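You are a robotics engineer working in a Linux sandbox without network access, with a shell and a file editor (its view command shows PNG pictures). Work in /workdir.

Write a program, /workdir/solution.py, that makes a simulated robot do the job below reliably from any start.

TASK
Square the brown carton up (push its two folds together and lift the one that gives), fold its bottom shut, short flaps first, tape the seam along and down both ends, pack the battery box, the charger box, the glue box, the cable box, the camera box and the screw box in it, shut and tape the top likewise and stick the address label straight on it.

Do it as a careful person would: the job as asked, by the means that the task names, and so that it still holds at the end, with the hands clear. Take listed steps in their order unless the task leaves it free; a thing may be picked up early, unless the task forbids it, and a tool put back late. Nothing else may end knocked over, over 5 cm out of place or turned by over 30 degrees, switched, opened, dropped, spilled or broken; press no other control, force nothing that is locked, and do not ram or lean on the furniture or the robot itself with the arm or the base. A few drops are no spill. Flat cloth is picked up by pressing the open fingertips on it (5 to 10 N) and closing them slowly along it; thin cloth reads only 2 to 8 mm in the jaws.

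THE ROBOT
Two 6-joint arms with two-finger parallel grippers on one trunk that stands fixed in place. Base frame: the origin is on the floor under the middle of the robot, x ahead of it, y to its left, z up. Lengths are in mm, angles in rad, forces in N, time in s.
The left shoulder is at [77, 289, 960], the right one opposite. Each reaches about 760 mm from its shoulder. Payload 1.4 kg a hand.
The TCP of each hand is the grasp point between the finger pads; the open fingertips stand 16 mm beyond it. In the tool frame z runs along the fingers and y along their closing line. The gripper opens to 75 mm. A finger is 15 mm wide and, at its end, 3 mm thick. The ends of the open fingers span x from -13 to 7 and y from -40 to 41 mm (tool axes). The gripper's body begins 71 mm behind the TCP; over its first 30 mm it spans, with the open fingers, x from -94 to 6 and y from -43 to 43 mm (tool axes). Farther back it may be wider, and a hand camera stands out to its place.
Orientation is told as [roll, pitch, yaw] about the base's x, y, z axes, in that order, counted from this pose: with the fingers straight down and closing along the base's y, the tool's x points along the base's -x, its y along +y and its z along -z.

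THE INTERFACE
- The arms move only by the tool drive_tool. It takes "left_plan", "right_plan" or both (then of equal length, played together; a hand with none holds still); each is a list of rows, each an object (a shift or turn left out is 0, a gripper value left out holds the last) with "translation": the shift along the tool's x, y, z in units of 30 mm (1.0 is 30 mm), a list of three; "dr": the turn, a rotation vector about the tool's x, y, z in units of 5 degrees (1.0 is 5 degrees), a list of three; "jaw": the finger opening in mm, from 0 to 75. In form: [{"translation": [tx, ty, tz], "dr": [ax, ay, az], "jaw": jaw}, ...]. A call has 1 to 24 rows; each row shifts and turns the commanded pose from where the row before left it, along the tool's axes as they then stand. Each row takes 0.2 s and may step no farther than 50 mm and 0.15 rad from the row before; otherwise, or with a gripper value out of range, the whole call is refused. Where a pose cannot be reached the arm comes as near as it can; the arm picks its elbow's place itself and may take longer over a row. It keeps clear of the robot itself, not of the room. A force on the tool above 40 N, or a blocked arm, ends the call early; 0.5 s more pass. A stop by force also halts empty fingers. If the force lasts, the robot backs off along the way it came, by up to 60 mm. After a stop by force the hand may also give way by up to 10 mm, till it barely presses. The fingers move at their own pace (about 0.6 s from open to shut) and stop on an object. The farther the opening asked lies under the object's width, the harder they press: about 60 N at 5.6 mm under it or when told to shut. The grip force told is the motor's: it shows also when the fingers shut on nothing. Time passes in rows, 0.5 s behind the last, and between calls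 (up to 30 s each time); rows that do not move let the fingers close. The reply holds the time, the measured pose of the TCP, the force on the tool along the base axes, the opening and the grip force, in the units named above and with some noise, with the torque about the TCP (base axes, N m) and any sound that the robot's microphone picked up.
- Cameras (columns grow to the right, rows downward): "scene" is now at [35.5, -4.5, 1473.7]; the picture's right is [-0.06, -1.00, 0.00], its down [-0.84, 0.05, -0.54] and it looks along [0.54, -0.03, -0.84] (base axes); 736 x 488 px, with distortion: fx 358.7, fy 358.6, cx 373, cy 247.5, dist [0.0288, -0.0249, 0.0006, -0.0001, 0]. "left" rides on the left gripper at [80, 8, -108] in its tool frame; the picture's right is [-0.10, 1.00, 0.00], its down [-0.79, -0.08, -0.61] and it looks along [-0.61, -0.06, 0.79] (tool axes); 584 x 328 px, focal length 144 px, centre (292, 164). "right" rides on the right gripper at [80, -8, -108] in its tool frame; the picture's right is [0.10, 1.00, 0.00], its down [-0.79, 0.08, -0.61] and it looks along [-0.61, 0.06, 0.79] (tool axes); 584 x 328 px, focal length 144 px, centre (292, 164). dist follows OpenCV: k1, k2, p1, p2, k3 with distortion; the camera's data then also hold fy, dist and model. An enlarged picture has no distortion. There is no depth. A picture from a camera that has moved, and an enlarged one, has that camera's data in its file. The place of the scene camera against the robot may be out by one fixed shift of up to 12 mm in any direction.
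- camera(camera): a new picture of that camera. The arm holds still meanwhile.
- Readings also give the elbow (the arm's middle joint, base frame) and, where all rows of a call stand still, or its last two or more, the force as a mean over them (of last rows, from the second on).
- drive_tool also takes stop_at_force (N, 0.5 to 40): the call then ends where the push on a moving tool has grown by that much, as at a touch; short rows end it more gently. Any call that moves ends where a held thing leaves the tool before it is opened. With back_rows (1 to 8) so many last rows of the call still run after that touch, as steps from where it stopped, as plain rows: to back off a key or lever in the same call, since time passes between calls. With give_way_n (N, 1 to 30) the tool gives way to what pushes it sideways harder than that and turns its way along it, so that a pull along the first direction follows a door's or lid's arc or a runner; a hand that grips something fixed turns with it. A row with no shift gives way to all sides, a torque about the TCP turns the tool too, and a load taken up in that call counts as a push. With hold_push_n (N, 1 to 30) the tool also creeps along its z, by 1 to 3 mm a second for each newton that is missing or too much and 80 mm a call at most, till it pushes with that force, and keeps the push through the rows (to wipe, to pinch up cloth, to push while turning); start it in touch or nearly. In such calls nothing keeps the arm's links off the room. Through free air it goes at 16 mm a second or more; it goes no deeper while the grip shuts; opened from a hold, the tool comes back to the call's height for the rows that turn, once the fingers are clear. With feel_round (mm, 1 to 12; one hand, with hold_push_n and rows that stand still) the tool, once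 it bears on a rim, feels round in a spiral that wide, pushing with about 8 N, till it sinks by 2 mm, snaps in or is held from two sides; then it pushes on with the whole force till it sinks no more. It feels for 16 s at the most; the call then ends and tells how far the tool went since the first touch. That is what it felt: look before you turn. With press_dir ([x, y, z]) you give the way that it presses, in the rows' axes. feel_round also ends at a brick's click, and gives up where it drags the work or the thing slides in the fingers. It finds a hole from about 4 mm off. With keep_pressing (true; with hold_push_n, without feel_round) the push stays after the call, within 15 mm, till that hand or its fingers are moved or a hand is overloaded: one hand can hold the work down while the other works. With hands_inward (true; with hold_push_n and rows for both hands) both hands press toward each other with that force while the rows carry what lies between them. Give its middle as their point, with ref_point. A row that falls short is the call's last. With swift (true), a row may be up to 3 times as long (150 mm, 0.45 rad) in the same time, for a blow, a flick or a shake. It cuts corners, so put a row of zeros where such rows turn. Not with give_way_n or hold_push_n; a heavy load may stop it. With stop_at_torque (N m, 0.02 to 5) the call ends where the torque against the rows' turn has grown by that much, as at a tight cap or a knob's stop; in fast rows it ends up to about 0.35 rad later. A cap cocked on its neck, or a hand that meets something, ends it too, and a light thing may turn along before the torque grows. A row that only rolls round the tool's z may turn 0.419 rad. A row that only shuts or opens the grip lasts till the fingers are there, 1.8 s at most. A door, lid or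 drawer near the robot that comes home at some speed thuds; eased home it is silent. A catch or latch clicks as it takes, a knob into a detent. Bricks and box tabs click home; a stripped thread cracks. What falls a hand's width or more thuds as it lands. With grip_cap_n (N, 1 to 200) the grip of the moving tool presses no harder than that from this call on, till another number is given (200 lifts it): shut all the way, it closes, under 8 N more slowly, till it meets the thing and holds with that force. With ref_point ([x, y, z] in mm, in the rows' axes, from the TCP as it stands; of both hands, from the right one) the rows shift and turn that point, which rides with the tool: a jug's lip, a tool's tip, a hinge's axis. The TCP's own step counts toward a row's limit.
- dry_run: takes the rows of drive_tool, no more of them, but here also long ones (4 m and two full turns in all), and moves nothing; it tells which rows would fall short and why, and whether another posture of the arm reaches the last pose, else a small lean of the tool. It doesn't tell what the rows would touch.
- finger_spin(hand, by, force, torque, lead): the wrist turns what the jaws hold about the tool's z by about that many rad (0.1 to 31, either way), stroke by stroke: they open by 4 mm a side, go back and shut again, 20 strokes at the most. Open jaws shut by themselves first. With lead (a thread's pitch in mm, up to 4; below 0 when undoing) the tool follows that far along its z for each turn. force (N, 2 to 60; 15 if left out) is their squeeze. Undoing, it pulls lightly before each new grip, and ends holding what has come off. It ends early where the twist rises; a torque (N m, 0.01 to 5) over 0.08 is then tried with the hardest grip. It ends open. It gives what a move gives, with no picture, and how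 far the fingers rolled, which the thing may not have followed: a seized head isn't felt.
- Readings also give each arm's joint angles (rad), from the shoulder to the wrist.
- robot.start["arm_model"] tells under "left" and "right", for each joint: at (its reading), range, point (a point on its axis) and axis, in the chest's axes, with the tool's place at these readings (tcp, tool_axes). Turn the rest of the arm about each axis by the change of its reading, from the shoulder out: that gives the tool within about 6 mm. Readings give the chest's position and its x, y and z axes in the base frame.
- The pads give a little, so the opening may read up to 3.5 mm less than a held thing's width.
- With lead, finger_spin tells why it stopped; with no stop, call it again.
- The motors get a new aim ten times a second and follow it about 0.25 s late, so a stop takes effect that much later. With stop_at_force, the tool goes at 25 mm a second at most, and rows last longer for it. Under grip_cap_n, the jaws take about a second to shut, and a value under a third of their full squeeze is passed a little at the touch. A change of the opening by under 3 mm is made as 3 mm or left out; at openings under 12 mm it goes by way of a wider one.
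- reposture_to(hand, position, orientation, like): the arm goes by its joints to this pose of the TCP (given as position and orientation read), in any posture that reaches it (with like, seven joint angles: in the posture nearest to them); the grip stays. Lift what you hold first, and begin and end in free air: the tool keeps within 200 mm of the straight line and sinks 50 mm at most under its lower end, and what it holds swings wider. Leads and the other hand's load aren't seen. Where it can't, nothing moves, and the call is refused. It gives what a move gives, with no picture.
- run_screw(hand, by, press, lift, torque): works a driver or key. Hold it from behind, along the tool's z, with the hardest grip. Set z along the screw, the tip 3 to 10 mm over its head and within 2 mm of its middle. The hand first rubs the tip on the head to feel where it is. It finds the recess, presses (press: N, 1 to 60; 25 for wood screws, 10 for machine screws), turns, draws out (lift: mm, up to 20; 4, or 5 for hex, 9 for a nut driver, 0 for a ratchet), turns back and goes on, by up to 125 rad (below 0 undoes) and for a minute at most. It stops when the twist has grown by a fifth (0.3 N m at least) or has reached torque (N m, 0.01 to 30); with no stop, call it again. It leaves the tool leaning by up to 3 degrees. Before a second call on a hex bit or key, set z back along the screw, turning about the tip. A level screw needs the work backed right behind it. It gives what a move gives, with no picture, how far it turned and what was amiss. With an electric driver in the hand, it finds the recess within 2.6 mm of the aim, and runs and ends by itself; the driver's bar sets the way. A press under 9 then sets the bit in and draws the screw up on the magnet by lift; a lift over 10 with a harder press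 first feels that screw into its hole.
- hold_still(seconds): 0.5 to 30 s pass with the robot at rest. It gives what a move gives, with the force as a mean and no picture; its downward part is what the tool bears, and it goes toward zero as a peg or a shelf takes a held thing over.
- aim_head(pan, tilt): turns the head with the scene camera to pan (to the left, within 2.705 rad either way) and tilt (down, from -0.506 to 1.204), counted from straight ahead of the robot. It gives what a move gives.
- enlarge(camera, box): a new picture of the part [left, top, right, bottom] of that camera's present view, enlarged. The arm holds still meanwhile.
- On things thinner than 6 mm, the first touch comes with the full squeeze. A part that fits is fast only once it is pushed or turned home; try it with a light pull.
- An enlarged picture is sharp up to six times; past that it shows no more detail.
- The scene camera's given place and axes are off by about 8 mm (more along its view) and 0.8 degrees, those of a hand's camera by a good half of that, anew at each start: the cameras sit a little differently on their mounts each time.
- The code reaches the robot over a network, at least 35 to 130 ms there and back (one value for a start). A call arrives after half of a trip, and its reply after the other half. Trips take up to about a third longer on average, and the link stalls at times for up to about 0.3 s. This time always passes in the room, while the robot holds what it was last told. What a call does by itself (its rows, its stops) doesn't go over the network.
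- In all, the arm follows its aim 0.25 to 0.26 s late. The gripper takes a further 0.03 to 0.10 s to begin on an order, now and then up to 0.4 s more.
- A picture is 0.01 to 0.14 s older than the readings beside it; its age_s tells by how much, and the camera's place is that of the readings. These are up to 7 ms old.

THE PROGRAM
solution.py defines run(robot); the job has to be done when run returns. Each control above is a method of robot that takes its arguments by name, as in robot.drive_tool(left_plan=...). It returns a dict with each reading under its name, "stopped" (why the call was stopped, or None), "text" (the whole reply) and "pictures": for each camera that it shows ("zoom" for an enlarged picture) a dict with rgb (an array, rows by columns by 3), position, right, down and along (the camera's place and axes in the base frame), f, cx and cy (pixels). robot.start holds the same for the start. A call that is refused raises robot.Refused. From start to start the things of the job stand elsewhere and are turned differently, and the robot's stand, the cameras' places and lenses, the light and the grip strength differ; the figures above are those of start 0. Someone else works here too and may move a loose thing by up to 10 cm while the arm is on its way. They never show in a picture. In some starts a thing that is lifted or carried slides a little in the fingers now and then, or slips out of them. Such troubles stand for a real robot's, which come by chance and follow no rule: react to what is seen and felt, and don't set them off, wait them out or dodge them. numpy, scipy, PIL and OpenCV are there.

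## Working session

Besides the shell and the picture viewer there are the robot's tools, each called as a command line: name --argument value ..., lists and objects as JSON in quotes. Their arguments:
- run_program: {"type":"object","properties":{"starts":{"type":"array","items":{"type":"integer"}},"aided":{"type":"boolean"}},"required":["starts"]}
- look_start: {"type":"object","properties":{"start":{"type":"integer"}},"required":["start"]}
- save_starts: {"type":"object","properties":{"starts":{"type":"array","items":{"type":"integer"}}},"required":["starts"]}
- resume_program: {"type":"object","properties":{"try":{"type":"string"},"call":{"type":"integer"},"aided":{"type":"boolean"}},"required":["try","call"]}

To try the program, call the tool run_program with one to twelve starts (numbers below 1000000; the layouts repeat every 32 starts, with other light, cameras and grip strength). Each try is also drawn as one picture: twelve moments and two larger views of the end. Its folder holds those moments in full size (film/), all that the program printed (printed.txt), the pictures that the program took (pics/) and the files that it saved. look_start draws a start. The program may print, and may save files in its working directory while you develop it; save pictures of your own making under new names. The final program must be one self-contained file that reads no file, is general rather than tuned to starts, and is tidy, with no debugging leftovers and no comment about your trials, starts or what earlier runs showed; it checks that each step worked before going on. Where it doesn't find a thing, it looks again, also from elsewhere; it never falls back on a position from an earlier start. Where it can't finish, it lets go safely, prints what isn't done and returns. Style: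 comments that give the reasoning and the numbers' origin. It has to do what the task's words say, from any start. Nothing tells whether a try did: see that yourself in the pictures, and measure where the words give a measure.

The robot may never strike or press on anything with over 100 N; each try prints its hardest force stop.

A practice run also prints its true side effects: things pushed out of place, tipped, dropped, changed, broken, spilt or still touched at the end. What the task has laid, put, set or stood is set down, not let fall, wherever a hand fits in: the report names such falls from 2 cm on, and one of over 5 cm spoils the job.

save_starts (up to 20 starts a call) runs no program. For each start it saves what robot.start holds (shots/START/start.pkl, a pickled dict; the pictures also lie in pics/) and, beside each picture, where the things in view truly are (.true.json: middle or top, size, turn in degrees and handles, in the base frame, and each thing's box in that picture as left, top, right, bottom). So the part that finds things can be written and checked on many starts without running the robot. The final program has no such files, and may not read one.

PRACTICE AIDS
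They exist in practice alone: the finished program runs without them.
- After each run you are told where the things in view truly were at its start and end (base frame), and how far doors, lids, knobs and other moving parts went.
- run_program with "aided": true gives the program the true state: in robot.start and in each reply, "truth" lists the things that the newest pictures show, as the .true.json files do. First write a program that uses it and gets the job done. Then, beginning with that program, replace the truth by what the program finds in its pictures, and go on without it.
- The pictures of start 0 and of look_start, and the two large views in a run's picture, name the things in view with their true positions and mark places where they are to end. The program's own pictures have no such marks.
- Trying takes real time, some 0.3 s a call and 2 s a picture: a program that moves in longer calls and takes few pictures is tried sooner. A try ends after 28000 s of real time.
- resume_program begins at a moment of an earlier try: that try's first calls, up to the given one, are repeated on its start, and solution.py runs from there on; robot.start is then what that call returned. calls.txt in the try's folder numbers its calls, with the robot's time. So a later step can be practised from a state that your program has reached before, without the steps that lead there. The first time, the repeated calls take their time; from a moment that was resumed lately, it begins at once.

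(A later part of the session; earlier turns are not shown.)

View /workdir/tmp/t.png

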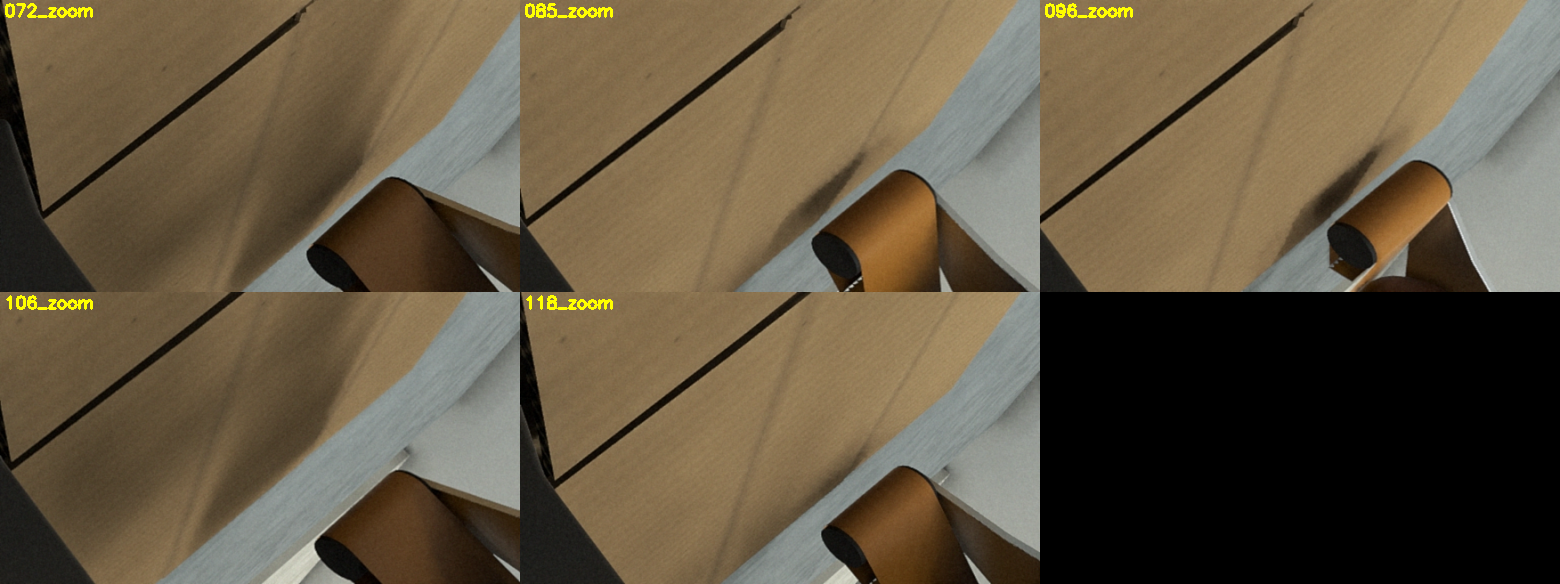

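```bash
cd /workdir; ls; ls src tmp runs
```

```text
build.sh
chk.sh
pics
res.sh
runs
shots
solution.py
src
start0
tmp
runs:
002_start1
004_start12
005_start12
006_start12
007_start12
008_start26
009_start26
010_start26
011_start26
012_start26
013_start25
014_start25
015_start25
016_start25
017_start25
018_start25
019_start25
020_start25
021_start25
022_start25
023_start25
024_start25
025_start25
026_start25
027_start25
028_start25

src:
bot.py
core.py
dev.py

tmp:
ancal.py
cal1.py
e1.py
e2.py
e3.py
e4.py
e5.py
e6.py
e7.py
e8.py
e9.py
fit2.py
fitcal.py
fr.py
fr2.py
gm.py
gs.py
gunh.py
gunpics.pkl
jl.py
kin0.py
log.pkl
m0.png
map.py
mock.py
mont.py
old.py
rect.py
states.pkl
stats.py
t.png
t1.py
tile.py
top.py
```

```bash
cd /workdir; cat src/core.py src/bot.py src/dev.py
```

```text
import math
import re

import cv2
import numpy as np
from scipy.optimize import least_squares
from scipy.spatial.transform import Rotation

TABLE = 740.0
X, Y, Z = np.eye(3)
DOWN = np.diag([-1.0, 1.0, -1.0])
HANDS = ("left", "right")
SIDE = {"left": 1.0, "right": -1.0}


def vec(*a):
    return np.array(a, float)


def unit(v):
    return np.asarray(v, float) / np.linalg.norm(v)


def turn(axis, degrees):
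    return Rotation.from_rotvec(unit(axis) * math.radians(degrees)).as_matrix()


def rotvec(R):
    return Rotation.from_matrix(R).as_rotvec()


def from_rotvec(v):
    return Rotation.from_rotvec(v).as_matrix()


def tool_axes(z, x):
    """Tool orientation with the fingers along z and the camera side toward x."""
    z = unit(z)
    x = unit(x - z * (x @ z))
    return np.column_stack([x, np.cross(z, x), z])


def wrap(degrees, period=360.0):
    return (degrees + period / 2) % period - period / 2


# Link lengths and joint ranges as robot.start["arm_model"] gives them.
UPPER, FORE, FORE_BEND = 264.0, math.hypot(245, 60), math.atan2(60, 245)
WRIST_LINK, TCP_FROM_WRIST = 74.0, vec(44.0, 0.0, 166.3)
LOW = np.array([-2.583, -1.536, 0.035, -1.536, 0.035, -2.059])
HIGH = np.array([3.019, 2.059, 3.054, 1.536, 3.107, 2.059])


def joints_for(hand, p, R):
    """The six joint angles that put the TCP at this pose, elbow up; None beyond the arm's length."""
    s = -SIDE[hand]
    w = p - R @ TCP_FROM_WRIST - vec(60, 300 * SIDE[hand], 960)
    yaw = math.atan2(w[1], w[0])
    M = from_rotvec(-yaw * Z) @ R
    z = M[:, 2]
    swing = math.asin(np.clip(z[1], -1, 1))
    best = None
    for flip in (0, 1):
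        pitch = math.atan2(-z[2], z[0]) + flip * math.pi
        sw = swing if not flip else wrap(math.pi - swing, 2 * math.pi)
        rest = (from_rotvec(pitch * Y) @ from_rotvec(sw * Z)).T @ M
        roll = math.atan2(rest[2, 1], rest[1, 1])
        r = math.hypot(w[0], w[1]) - 20 - WRIST_LINK * math.cos(pitch)
        h = w[2] + WRIST_LINK * math.sin(pitch)
        d = math.hypot(r, h)
        c = (d * d - UPPER ** 2 - FORE ** 2) / (2 * UPPER * FORE)
        if abs(c) > 1:
            continue
        bend = math.acos(c)
        shoulder = math.atan2(r, h) - math.atan2(FORE * math.sin(bend), UPPER + FORE * math.cos(bend))
        elbow = bend + FORE_BEND
        wrist = wrap(pitch - shoulder - elbow + math.pi / 2, 2 * math.pi)
        q = np.array([s * yaw, shoulder, elbow, wrist, math.pi / 2 - s * sw, s * roll])
        if best is None or slack(q) > slack(best):
            best = q
    return best


def slack(q):
    """Distance (rad) of the tightest joint from its end; a nearly straight elbow counts as an end."""
    if q is None:
        return -1.0
    return float(min((q - LOW).min(), (HIGH - q).min(), q[2] - FORE_BEND - 0.15))


def reach(hand, p, R):
    return slack(joints_for(hand, p, R))


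def pose_for(hand, q):
    s = -SIDE[hand]
    A = from_rotvec(s * q[0] * Z)
    pitch = q[1] + q[2] - math.pi / 2 + q[3]
    fore = q[1] + q[2] - FORE_BEND
    w = vec(20 + UPPER * math.sin(q[1]) + FORE * math.sin(fore) + WRIST_LINK * math.cos(pitch), 0,
            UPPER * math.cos(q[1]) + FORE * math.cos(fore) - WRIST_LINK * math.sin(pitch))
    R = A @ from_rotvec(pitch * Y) @ from_rotvec(s * (math.pi / 2 - q[4]) * Z) @ from_rotvec(s * q[5] * X) @ tool_axes(X, -Z)
    return vec(60, 300 * SIDE[hand], 960) + A @ w + R @ TCP_FROM_WRIST, R


def read_pose(reply, hand):
    return np.array(reply[hand + "_position"], float), Rotation.from_euler("xyz", reply[hand + "_orientation"]).as_matrix() @ DOWN


def read_joints(reply, hand):
    return np.delete(np.array(reply[hand + "_joint angles"], float), 2)


def jacobian(hand, q):
    """Rows: TCP shift (m) and turn (rad) per rad of each joint."""
    p, R = pose_for(hand, q)
    cols = []
    for dq in np.eye(6) * 1e-5:
        p1, R1 = pose_for(hand, q + dq)
        cols.append(np.r_[(p1 - p) / 1000, rotvec(R1 @ R.T)] / 1e-5)
    return np.array(cols).T


class Failed(Exception):
    """A step could not be done; the text says which."""


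def blend(a, b, t):
    return a[0] + (b[0] - a[0]) * t, a[1] @ from_rotvec(rotvec(a[1].T @ b[1]) * t)


def apart(a, b):
    """Distance (mm) and angle (degrees) between two poses."""
    return float(np.linalg.norm(a[0] - b[0])), math.degrees(np.linalg.norm(rotvec(a[1].T @ b[1])))


# Each joint is a spring (N m per rad) with dry friction (the lag in rad at which it starts to move).
STIFFNESS = vec(80, 80, 80, 10, 10, 10)
TRIM_LIMIT = vec(20, 30, 30, 60, 60, 60) / 1000


def stiction(q):
    """The shoulder's friction grows with the load, that is with how far out the wrist is."""
    out = UPPER * math.sin(q[1]) + FORE * math.sin(q[1] + q[2] - FORE_BEND)
    return vec(4.5, 3.5 + 0.029 * abs(out), 9, 10, 9, 8) / 1000


class Arm:
    """One arm's wanted pose, and the command that makes the soft joints arrive there."""

    def __init__(self, hand, reply):
        self.hand = hand
        self.push = np.zeros(3)
        self.load = (0.0, np.zeros(3))
        self.point = np.zeros(3)
        self.zero, self.base = np.zeros(6), np.zeros(3)
        self.restart(reply)

    def place(self, q):
        """Where the tool truly is at these joint readings."""
        p, R = pose_for(self.hand, q + self.zero)
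        return p + self.base, R

    def joints(self, p, R):
        """The joint readings at which the tool truly has this pose."""
        q = joints_for(self.hand, p - self.base, R)
        return None if q is None else q - self.zero

    def restart(self, reply):
        self.sent = read_pose(reply, self.hand)
        self.q = read_joints(reply, self.hand)
        self.goal = self.place(self.q)
        self.drag, self.trim, self.push = np.zeros(6), np.zeros((2, 6)), np.zeros(3)

    def lever(self, q, point):
        """Joint torques per newton along x, y and z at this point of the tool frame."""
        J = jacobian(self.hand, q)
        return J[:3].T + np.cross(J[3:].T, pose_for(self.hand, q)[1] @ point / 1000)

    def lead(self):
        """How far each joint's command runs ahead for friction; trim corrects it for either way."""
        return self.drag * stiction(self.q) + (self.trim[0] * (1 - self.drag) + self.trim[1] * (1 + self.drag)) / 2

    def command(self, pose, push):
        q = self.joints(*pose)
        if q is None:
            raise Failed(f"the {self.hand} hand cannot reach {np.round(pose[0])}")
        self.drag = np.clip(self.drag + (q - self.q) / 0.003, -1, 1)
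        self.goal, self.q, self.push = pose, q, push
        lead = self.lead()
        if self.load[0] or push.any():
            lead = lead + (self.lever(q, self.point) @ push + self.lever(q, self.load[1])[:, 2] * self.load[0]) / STIFFNESS
        return pose_for(self.hand, np.clip(q + lead, LOW + 0.004, HIGH - 0.004))


class Arms:
    """Both arms, driven through absolute poses (position, orientation matrix) in the base frame."""

    def __init__(self, robot):
        self.robot = robot
        self.reply = robot.start
        self.arm = {h: Arm(h, robot.start) for h in HANDS}

    def pose(self, hand):
        return self.arm[hand].place(read_joints(self.reply, hand))

    def reach(self, hand, p, R):
        return slack(self.arm[hand].joints(p, R))

    def goal(self, hand):
        return self.arm[hand].goal

    def width(self, hand):
        return float(self.reply[hand + "_width"])

    def lag(self, hand):
        return self.goal(hand)[0] - self.pose(hand)[0]

    def force(self, hand):
        """Force (N) that the hand puts on the world, from how far its springs are wound up."""
        arm, q = self.arm[hand], read_joints(self.reply, hand)
        torque = (joints_for(hand, *arm.sent) - q - arm.lead()) * STIFFNESS
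        torque -= arm.lever(q, arm.load[1])[:, 2] * arm.load[0]
        J = arm.lever(q, arm.point)
        w = 1 / (stiction(q) * STIFFNESS + 0.1)
        return np.linalg.lstsq(J * w[:, None], torque * w, rcond=None)[0]

    def play(self, paths, jaw=None, push=None, **options):
        """One pose a row for each hand; the push (N) ramps to the given one. False if cut short."""
        count = len(next(iter(paths.values())))
        sent, source = {h: [] for h in paths}, []
        ramps = {h: (self.arm[h].push, np.array((push or {}).get(h, self.arm[h].push), float)) for h in paths}
        for i in range(count):
            a = {h: sent[h][-1] if sent[h] else self.arm[h].sent for h in paths}
            b = {h: self.arm[h].command(paths[h][i], f0 + (f1 - f0) * (i + 1) / count) for h, (f0, f1) in ramps.items()}
            n = max(1, *(math.ceil(max(d / 48, t / 8.4)) for d, t in (apart(a[h], b[h]) for h in paths)))
            source += [i] * n
            for h in paths:
                sent[h] += [blend(a[h], b[h], (k + 1) / n) for k in range(n)]
        for first in range(0, len(source), 24):
            plans, before = {}, {h: self.arm[h].sent for h in paths}
            for hand in paths:
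                p, R = before[hand]
                rows = []
                for p1, R1 in sent[hand][first:first + 24]:
                    rows.append({"translation": (R.T @ (p1 - p) / 30).tolist(),
                                 "dr": (np.degrees(rotvec(R.T @ R1)) / 5).tolist()})
                    p, R = p1, R1
                if jaw and hand in jaw:
                    rows[0]["jaw"] = float(jaw[hand])
                plans[hand + "_plan"] = rows
                self.arm[hand].sent = (p, R)
            self.reply = self.robot.drive_tool(**plans, **options)
            short = {h: str(v) for h in paths for k, v in self.reply.items() if k.startswith(h) and "out of reach" in k}
            if self.reply["stopped"]:
                print("   cut short:", self.reply["stopped"])
                for hand in paths:
                    self.arm[hand].restart(self.reply)
                return False
            if short:
                print("   cut short:", short)
                row = first + min(int(re.search(r"row (\d+)", text)[1]) for text in short.values()) - 1
                for hand in paths:
                    arm, last = self.arm[hand], sent[hand][row]
                    earlier = sent[hand][row - 1] if row > first else before[hand]
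                    missed = re.search(r"short by ([\d.]+) mm", short.get(hand, ""))
                    back = min(1.0, float(missed[1]) / max(apart(earlier, last)[0], 1e-3)) if missed else 0.0
                    arm.restart(self.reply)
                    arm.sent = blend(last, earlier, back)
                return False
        return True

    def follow(self, ways, step=30.0, swing=7.0, rows=1, **options):
        """Go straight from pose to pose, at most step mm and swing degrees a row; hands keep in step."""
        paths = {h: [] for h in ways}
        last = {h: self.goal(h) for h in ways}
        for i in range(len(next(iter(ways.values())))):
            n = max(rows, *(math.ceil(max(d / step, t / swing) - 1e-6) for d, t in (apart(last[h], w[i]) for h, w in ways.items())))
            for h, w in ways.items():
                paths[h] += [blend(last[h], w[i], (k + 1) / n) for k in range(n)]
                last[h] = w[i]
        return self.play(paths, **options)

    def line(self, hand, p, R=None, jaw=None, push=None, **options):
        R = self.goal(hand)[1] if R is None else R
        return self.follow({hand: [(np.array(p, float), R)]}, jaw=None if jaw is None else {hand: jaw},
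                           push=None if push is None else {hand: push}, **options)

    def shift(self, hand, by, **options):
        return self.line(hand, self.goal(hand)[0] + by, **options)

    def swing_to(self, goals, **options):
        """Free move with the joints turning evenly, so that no joint meets its end on the way."""
        ends = {h: self.arm[h].joints(*goal) for h, goal in goals.items()}
        for hand, q in ends.items():
            if slack(q) < 0:
                raise Failed(f"the {hand} hand cannot reach {np.round(goals[hand][0])}")
            self.arm[hand].trim[:] = 0
        n = 1
        while True:
            paths = {h: [self.arm[h].place(self.arm[h].q + (q - self.arm[h].q) * k / n) for k in range(n + 1)] for h, q in ends.items()}
            if all(d < 38 and t < 7.2 for path in paths.values() for d, t in map(apart, path, path[1:])):
                return self.play({h: path[1:] for h, path in paths.items()}, **options)
            n += 1

    def settle(self, *hands, within=1.5, tries=4):
        """In free air: lead each joint on by what it still lacks."""
        for _ in range(tries):
            off = [h for h in hands if np.any(np.array(apart(self.pose(h), self.goal(h))) > (within, max(0.6, within / 2)))]
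            if not off:
                return
            for hand in off:
                arm = self.arm[hand]
                lack = arm.q - read_joints(self.reply, hand)
                lack[np.abs(lack) < (0.0015, 0.0015, 0.0015, 0.003, 0.003, 0.005)] = 0
                onward = lack * arm.drag > 0.9 * np.abs(lack)
                arm.trim += np.where(onward, lack, 0) * np.array([lack < 0, lack > 0])
                arm.trim = np.clip(arm.trim, -TRIM_LIMIT, TRIM_LIMIT)
                arm.drag = np.where(lack != 0, np.sign(lack), arm.drag)
            self.play({h: [self.goal(h)] for h in off})

    def spot(self, hand, pose=None):
        """Where the working point (fingertip, roller) is, now or at the given pose."""
        p, R = pose or self.pose(hand)
        return p + R @ self.arm[hand].point

    def press(self, hand, push, tries=4, most=25.0):
        """Bear on something with this force: the goal follows the working point till the two agree.
        Gives how far the goal has moved along the push."""
        along, moved = unit(push), 0.0
        self.line(hand, self.goal(hand)[0], push=push, rows=3)
        for _ in range(tries):
            gap = float((self.spot(hand) - self.spot(hand, self.goal(hand))) @ along)
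            gap = min(gap, most - moved)
            if abs(gap) < 1.5:
                break
            moved += gap
            self.shift(hand, gap * along, step=8)
        return moved

    def grip(self, hand, jaw, **options):
        self.play({hand: [self.goal(hand)]}, jaw={hand: jaw}, **options)
        return self.width(hand)
import pickle
np.set_printoptions(precision=2, suppress=True, linewidth=200)
def rows_between(p, R, p1, R1, n, jaw=None):
    out = []; rv = rotvec(R.T @ R1) / n
    for i in range(n):
        row = dict(translation=[float(v) for v in R.T @ (p1 - p) / n / 30], dr=[float(v) for v in np.degrees(rv) / 5])
        if jaw is not None: row['jaw'] = jaw
        out.append(row)
        R = R @ from_rotvec(rv)
    return out
def show(r, h, tag=''):
    p, R = read_pose(r, h)
    print(tag, h, 't', r['t'], 'p', p, 'rpy', np.degrees(r[h + '_orientation']), 'F', r[h + '_contact_force'], 'w', r[h + '_width'], r[h+'_grip_force'], r['stopped'], [k for k in r if 'reach' in k])
def project(c, P):
    d = np.asarray(P, float) - c['position']
    return np.stack([c['cx'] + c['f'] * (d @ c['right']) / (d @ c['along']), c['cy'] + c['f'] * (d @ c['down']) / (d @ c['along'])], -1)
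def zoom_at(robot, cam, c, P, mm, name=None):
    H, W = c['rgb'].shape[:2]
    u, v = project(c, P)
    w = mm * c['f'] / ((np.asarray(P) - c['position']) @ c['along'])
    w = min(max(w, W / 12), W / 2); hh = w * H / W
    u = np.clip(u, w, W - w); v = np.clip(v, hh, H - hh)
    z = robot.enlarge(camera=cam, box=[int(u - w), int(v - hh), int(u + w), int(v + hh)])
    return z['pictures']['zoom'], z
def truth(r, *names):
    return {t['name'].replace('brown carton ', ''): t for t in r.get('truth', []) if any(n in t['name'] for n in names)}
def show_truth(r, *names):
    for k, t in truth(r, *names).items():
        print('   T', k, {a: b for a, b in t.items() if a in ('centre', 'top', 'yaw', 'tilt', 'now', 'handles', 'pivot', 'axis', 'foot_top_z')})
def st(A, tag='', names=('wall',), hands=HANDS):
    r = A.reply
    s = f"{tag} t={r['t']:.0f} "
    for h in hands:
        p, R = A.pose(h)
        s += f"{h[0]}:p{np.round(p).astype(int)} lag{np.round(A.lag(h)).astype(int)} F{np.round(A.force(h),0).astype(int)} w{A.width(h):.1f} "
    for k, t in truth(r, *names).items():
        s += f"|{k.replace('bottom','B').replace('top','T').replace(' flap','')} " + (f"{t['now']:.0f}" if 'now' in t else f"{t.get('centre', t.get('top'))} {t['yaw']} {t.get('tilt','')}")
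    print(s)
def snap(A, P=None, mm=300):
    if not hasattr(A, 'c') or P is None:
        r = A.robot.camera(camera='scene'); A.c = r['pictures']['scene']; A.reply = dict(A.reply, truth=r.get('truth', []))
    if P is not None:
        z, r = zoom_at(A.robot, 'scene', A.c, P, mm); A.reply = dict(A.reply, truth=r.get('truth', []))
        return z
def tcp(tip, R): return tip - R @ vec(-3, 0, 16)
LOG = []
_play = Arms.play
def _logged(self, paths, **k):
    ok = _play(self, paths, **k)
    LOG.append(({h:self.arm[h].sent for h in HANDS}, {a: b for a, b in self.reply.items() if a not in ('pictures', 'text')}, ok))
    STATES.append((self.reply['t'], {h: copy.deepcopy(vars(self.arm[h])) for h in HANDS}, np.r_[read_joints(self.reply,'left'),read_joints(self.reply,'right')]))
    return ok
Arms.play = _logged
import copy, base64
STATES = []
def savelog():
    pickle.dump(LOG, open('log.pkl', 'wb')); pickle.dump(STATES, open('states.pkl', 'wb'))
def restore(A):
    if 'OLD' in globals() and A.reply['t'] > 0:
        old = pickle.loads(base64.b64decode(OLD)); q = np.r_[read_joints(A.reply,'left'),read_joints(A.reply,'right')]
        i = int(np.argmin([abs(s[0] - A.reply['t']) * (.01 if s[0] < A.reply['t'] + .4 else 1) + (np.abs(s[2] - q).max() * 10 if len(s) > 2 else 0) for s in old]))
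        STATES.extend(old[:i + 1]); print('restored', old[i][0], A.reply['t'])
        for h in HANDS: vars(A.arm[h]).update(copy.deepcopy(STATES[-1][1][h]))
def logged(f):
    def run(robot):
        try: f(robot)
        finally: savelog()
    return run

def frame(A):
    t=truth(A.reply,'inside')['inside'];K=turn(Z,t['yaw']+90)
    o=np.array(t['top'])+K@vec(45,0,0);o[2]=0
    return o,K
def tipz(A,h): p,R=A.pose(h); return (p+R@vec(-3,0,16))[2]

CAL={25:{'left':((0,-5,0,74,-18,0),(17.2,3.2,-5.6)),'right':((-10,3,6,21,-12,-1),(5,4.1,-.4))}}
def arms(robot,start=25):
    A=Arms(robot)
    for h,(d,p) in CAL[start].items():
        A.arm[h].zero=vec(*d)/1000;A.arm[h].base=vec(*p);A.arm[h].restart(A.reply)
    restore(A)
    return A
def tip(A,h): p,R=A.pose(h); return p+R@vec(-3,0,16)
```

```bash
cd /workdir; cat tmp/gunh.py tmp/e5.py tmp/e6.py tmp/e7.py tmp/e9.py; cat build.sh chk.sh res.sh
```

```text
ROLLER=vec(141.5,-50.5,0)
FLIP=tool_axes(-Z,X)
GUN=[vec(499,-573,769),turn(Z,5)]
def gun_now(A):
    g=truth(A.reply,'gun').get('red tape gun')
    if g: GUN[:]=np.array(g['centre']),turn(Z,g['yaw'])
    return GUN
def grab_gun(A,G,at,h='right'):
    c,K=gun_now(A);pg=c+K@vec(at,-18,0);R=K@G
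    A.swing_to({h:(pg+80*Z,R)},jaw={h:55})
    A.line(h,pg+50*Z);A.settle(h);A.line(h,pg,step=10);A.settle(h);A.grip(h,0)
    a=A.arm[h];a.point=G.T@(ROLLER-vec(at,-18,0));a.load=(4.4,G.T@(vec(20,0,0)-vec(at,-18,0)))
    return pg,R
def drop_gun(A,h='right'):
    a=A.arm[h];a.load=(0,a.load[1]);a.point=np.zeros(3);A.play({h:[A.goal(h)]*2});A.grip(h,55);A.shift(h,80*Z)
def take_gun(A,at=-55,yaw=40):
    c,K=gun_now(A)
    if math.degrees(math.atan2(K[1,0],K[0,0]))<yaw-8:
        pg,R=grab_gun(A,DOWN,-70);K1=turn(Z,yaw);p1=vec(370,-570,769);c=p1-K1@vec(-70,-18,0)
        A.follow({'right':[(pg+15*Z,R),(p1+15*Z,K1@DOWN),(p1,K1@DOWN)]},step=10,swing=4);drop_gun(A);GUN[:]=c,K1
    pg,R=grab_gun(A,FLIP,at);A.line('right',pg+100*Z,step=15)
def gun_pose(A,roller,az,g,h='right'):
    a=turn(Z,az)@X;T=np.cross(Z,a);gx=-Z*math.cos(math.radians(g))+T*math.sin(math.radians(g))
    R=tool_axes(a,gx);return roller-R@A.arm[h].point,R
def roller(A,h='right'): p,R=A.pose(h);return p+R@A.arm[h].point
def gst(A,tag,h='right'):
    p,R=A.pose(h);g=truth(A.reply,'gun').get('red tape gun');extra=[k for k in A.reply if 'sound' in k or 'heard' in k]
    print(tag,'roller',roller(A,h).round(),'F',A.force(h).round(1),'gun',None if g is None else (R.T@(np.array(g['centre'])-p)).round(),*[A.reply[k] for k in extra],*[t for t in A.reply['truth'] if 'tape' in t['name'] and 'gun' not in t['name']])
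def hand_zoom(A,h,P,mm):
    c=A.robot.camera(camera=h)['pictures'][h];z,r=zoom_at(A.robot,h,c,P,mm);return z
@logged
def run(robot):
    A=arms(robot)
    C=vec(490,-150,800)
    RL=turn(Y,-34)@turn(X,-25)@turn(Z,-90)@DOWN; RR=turn(Y,-10)@turn(X,40)@DOWN
    A.swing_to({'left':(vec(400,100,900),DOWN),'right':(tcp(vec(460,-415,840),RR),RR)},jaw={'left':0,'right':0})
    snap(A,C,350)
    o,K=frame(A);P=lambda y,z,x=0:o+K@vec(x,y,z)
    A.swing_to({'left':(tcp(P(-25,800,-160),RL),RL)})
    A.follow({'left':[(tcp(P(-25,765,-160),RL),RL)],'right':[(tcp(P(-305,760,-35),RR),RR)]})
    A.settle(*HANDS)
    A.follow({'left':[(tcp(P(-25,736,-160),RL),RL)],'right':[(tcp(P(-305,736,-35),RR),RR)]},step=4);st(A,'table')
    zl=tip(A,'left')[2];zr=tip(A,'right')[2];print(zl,zr)
    A.line('left',tcp(P(-25,zl+6,-150),RL));A.settle('left')
    A.line('left',tcp(P(-25,zl+6,-131),RL),step=4);A.settle('left');print(tip(A,'left'))
    A.line('left',tcp(P(-25,zl+3,-131),RL),push=vec(3,0,-14),rows=5);st(A,'press',('left wall','inside'),['left']);print(tip(A,'left'))
    o,K=frame(A)
    A.line('right',tcp(P(-305,zr,-35),RR),RR,step=10)
    A.line('right',tcp(P(-288,zr,-35),RR),RR,push=4*Y,step=4);st(A,'in',('left wall','inside'),['right'])
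    def at(th,f=1):
        t=math.radians(th)
        fold=P(-120-172*math.cos(t),zr+2+172*math.sin(t),-35)
        tp=fold+RR[:,2]*min(4+th,25)
        A.line('right',tcp(tp,RR),RR,push=f*vec(0,4 if th<12 else 2,1.5*math.cos(t)),step=6);st(A,th,('left wall','inside','left bottom'),['right'])
    for th in [5,10,15,20,30,40,50,60,70,80,90]:
        at(th)
        if th>10 and truth(A.reply,'left wall')['left wall']['now']<4: return
    snap(A,C,350)
    for th in [80,70,60,50]: at(th,0)
@logged
def run(robot):
    A=arms(robot)
    C=vec(490,-150,800)
    RR=A.goal('right')[1];zr=742.5
    snap(A,C,350)
    o,K=frame(A);P=lambda y,z,x=0:o+K@vec(x,y,z)
    A.line('right',tcp(P(-300,zr,-35),RR),RR,push=-4*Z,rows=3);print(tip(A,'right'))
    A.line('right',tcp(P(-286,zr,-35),RR),RR,push=vec(0,6,-4),step=3);print(tip(A,'right'));st(A,'in',('left wall','inside'),['right'])
    robot.camera(camera='right')
    def at(th,f=1):
        t=math.radians(th)
        fold=P(-120-172*math.cos(t),zr+2+172*math.sin(t),-35)
        tp=fold+RR[:,2]*min(4+th,25)
        A.line('right',tcp(tp,RR),RR,push=f*vec(0,3 if th<12 else 1.5,1*math.cos(t)),step=4);st(A,th,('left wall','inside','left bottom'),['right'])
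    for th in [3,6,10,15,20,30,40,50,60,70,80,90]:
        at(th)
        if th>10 and truth(A.reply,'left wall')['left wall']['now']<4: return
    snap(A,C,350)
    for th in [80,70,60,50]: at(th,0)
def wall(A):
    T=truth(A.reply,' wall')
    for k in ('left wall','right wall'):
        if k in T: return T[k]['now']
    return 180-T['back wall']['now']
@logged
def run(robot):
    A=arms(robot)
    RR=A.goal('right')[1];zr=742.5
    snap(A)
    o,K=frame(A);P=lambda y,z,x=0:o+K@vec(x,y,z)
    def at(th,f=1):
        t=math.radians(th)
        tp=P(-120-150*math.cos(t)-8*math.sin(t),744+150*math.sin(t)-8*math.cos(t),-20)
        A.line('right',tcp(tp,RR),RR,push=f*1.5*vec(0,math.sin(t),math.cos(t)),step=8);print(th,'wall',wall(A),A.force('right').round(1),A.lag('right').round(),truth(A.reply,'inside')['inside']['top'])
    for top in (120,145,165):
        for th in range(90,top+1,15): at(th)
        A.reply=robot.hold_still(seconds=2)
        for th in range(top-15,30,-15):
            at(th,0)
            if wall(A)>th+10: break
        A.reply=robot.hold_still(seconds=5);print('rest',wall(A))
        for t2 in range(th,90,20): at(t2)
@logged
def run(robot):
    A=arms(robot)
    az=0;T=turn(Z,az)@Y;S=vec(530,-380,756)
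    G=lambda s,h=0,g=-35:gun_pose(A,S+T*s+h*Z,az,g)
    for g,F,s0,s1 in ((-35,18,10,50),(0,10,10,50),(30,10,10,50),(-48,10,20,50),(-20,10,60,10)):
        A.line('right',*G(s0,35,g));A.line('right',*G(s0,0,g),step=5)
        A.press('right',-F*Z,most=12);gst(A,(g,F));A.reply=robot.hold_still(seconds=1)
        for i in range(2): A.shift('right',(s1-s0)/2*T,step=4);gst(A,'go')
        A.shift('right',30*Z,push=0*Z,step=4);gst(A,'lift')
        hand_zoom(A,'left',roller(A)+vec(0,-20,-10),110)
#!/bin/bash
cd /workdir; cat "$@" > solution.py; python3 -c "import ast;ast.parse(open('solution.py').read())"
#!/bin/bash
# chk.sh start file : build dev program and mock it
cd /workdir; n=$1; shift; ./build.sh src/core.py src/bot.py src/dev.py "$@"; python3 tmp/mock.py $n 2>&1| grep -E '!!|Error|Failed|line [0-9]+, in run' | head -8
#!/bin/bash
# res.sh TRYDIR file... : build dev program for resume_program, with the arms' state of that try embedded
cd /workdir; t=$1; shift
python3 -c "
import base64;print('OLD=%r'%base64.b64encode(open('runs/$t/states.pkl','rb').read()))" > tmp/old.py
./build.sh src/core.py src/bot.py src/dev.py tmp/old.py "$@"
```

View /workdir/start0/pics/000_scene.png

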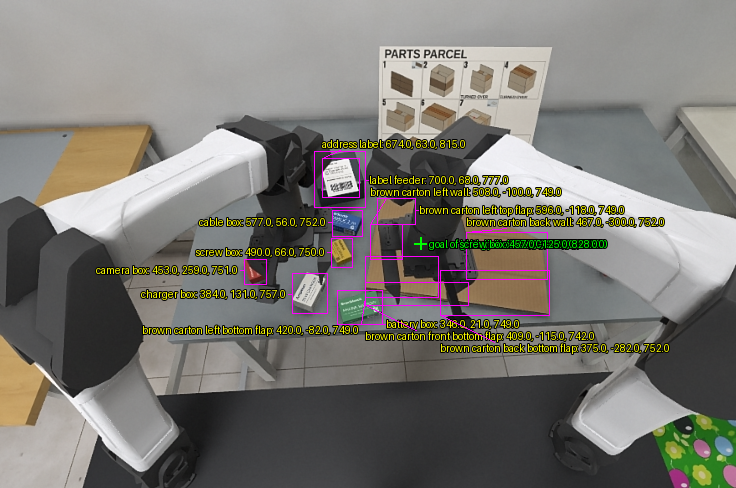

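```bash
cd /workdir; for r in 016 022 023 024 025 026 027 028; do echo $r; ls runs/${r}_start25/pics | grep png | tr '\n' ' '; echo; done; ls runs/028_start25; cat tmp/tile.py
```

```text
016
000_left.png 000_right.png 000_scene.png 002_scene.png 013_scene.png 014_left.png 015_right.png 016_scene.png 
022
026_scene.png 027_zoom.png 
023
026_scene.png 027_scene.png 028_right.png 029_left.png 
024
026_scene.png 
025
026_scene.png 057_scene.png 059_zoom.png 070_zoom.png 
026
072_zoom.png 076_left.png 077_zoom.png 080_left.png 082_zoom.png 
027
073_zoom.png 082_left.png 083_zoom.png 088_left.png 089_zoom.png 094_left.png 095_zoom.png 098_left.png 099_zoom.png 102_left.png 103_zoom.png 
028
061_zoom.png 071_left.png 072_zoom.png 084_left.png 085_zoom.png 095_left.png 096_zoom.png 105_left.png 106_zoom.png 117_left.png 118_zoom.png 
calls.txt
film
film.png
log.pkl
pics
printed.txt
solution.py
states.pkl
#!/usr/bin/env python3
import sys,cv2,numpy as np,os
# tile.py cols width files...
cols=int(sys.argv[1]);w=int(sys.argv[2]);ims=[]
for f in sys.argv[3:]:
    im=cv2.imread(f);im=cv2.resize(im,(w,int(w*im.shape[0]/im.shape[1])),interpolation=cv2.INTER_AREA)
    cv2.putText(im,os.path.basename(f)[:-4],(4,16),0,0.55,(0,255,255),2);ims.append(im)
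rows=[]
for i in range(0,len(ims),cols):
    r=ims[i:i+cols];H=max(a.shape[0] for a in r)
    row=np.zeros((H,w*cols,3),np.uint8)
    for j,a in enumerate(r): row[:a.shape[0],j*w:(j+1)*w]=a
    rows.append(row)
cv2.imwrite('/workdir/tmp/t.png',np.vstack(rows))
```

```bash
cd /workdir; python3 tmp/tile.py 2 700 runs/028_start25/pics/072_zoom.png runs/028_start25/pics/096_zoom.png runs/027_start25/pics/083_zoom.png runs/027_start25/pics/095_zoom.png runs/026_start25/pics/077_zoom.png runs/022_start25/pics/027_zoom.png; ls pics pics/* | head -30
```

```text
pics:ls: cannot access 'pics/*': No such file or directory
```

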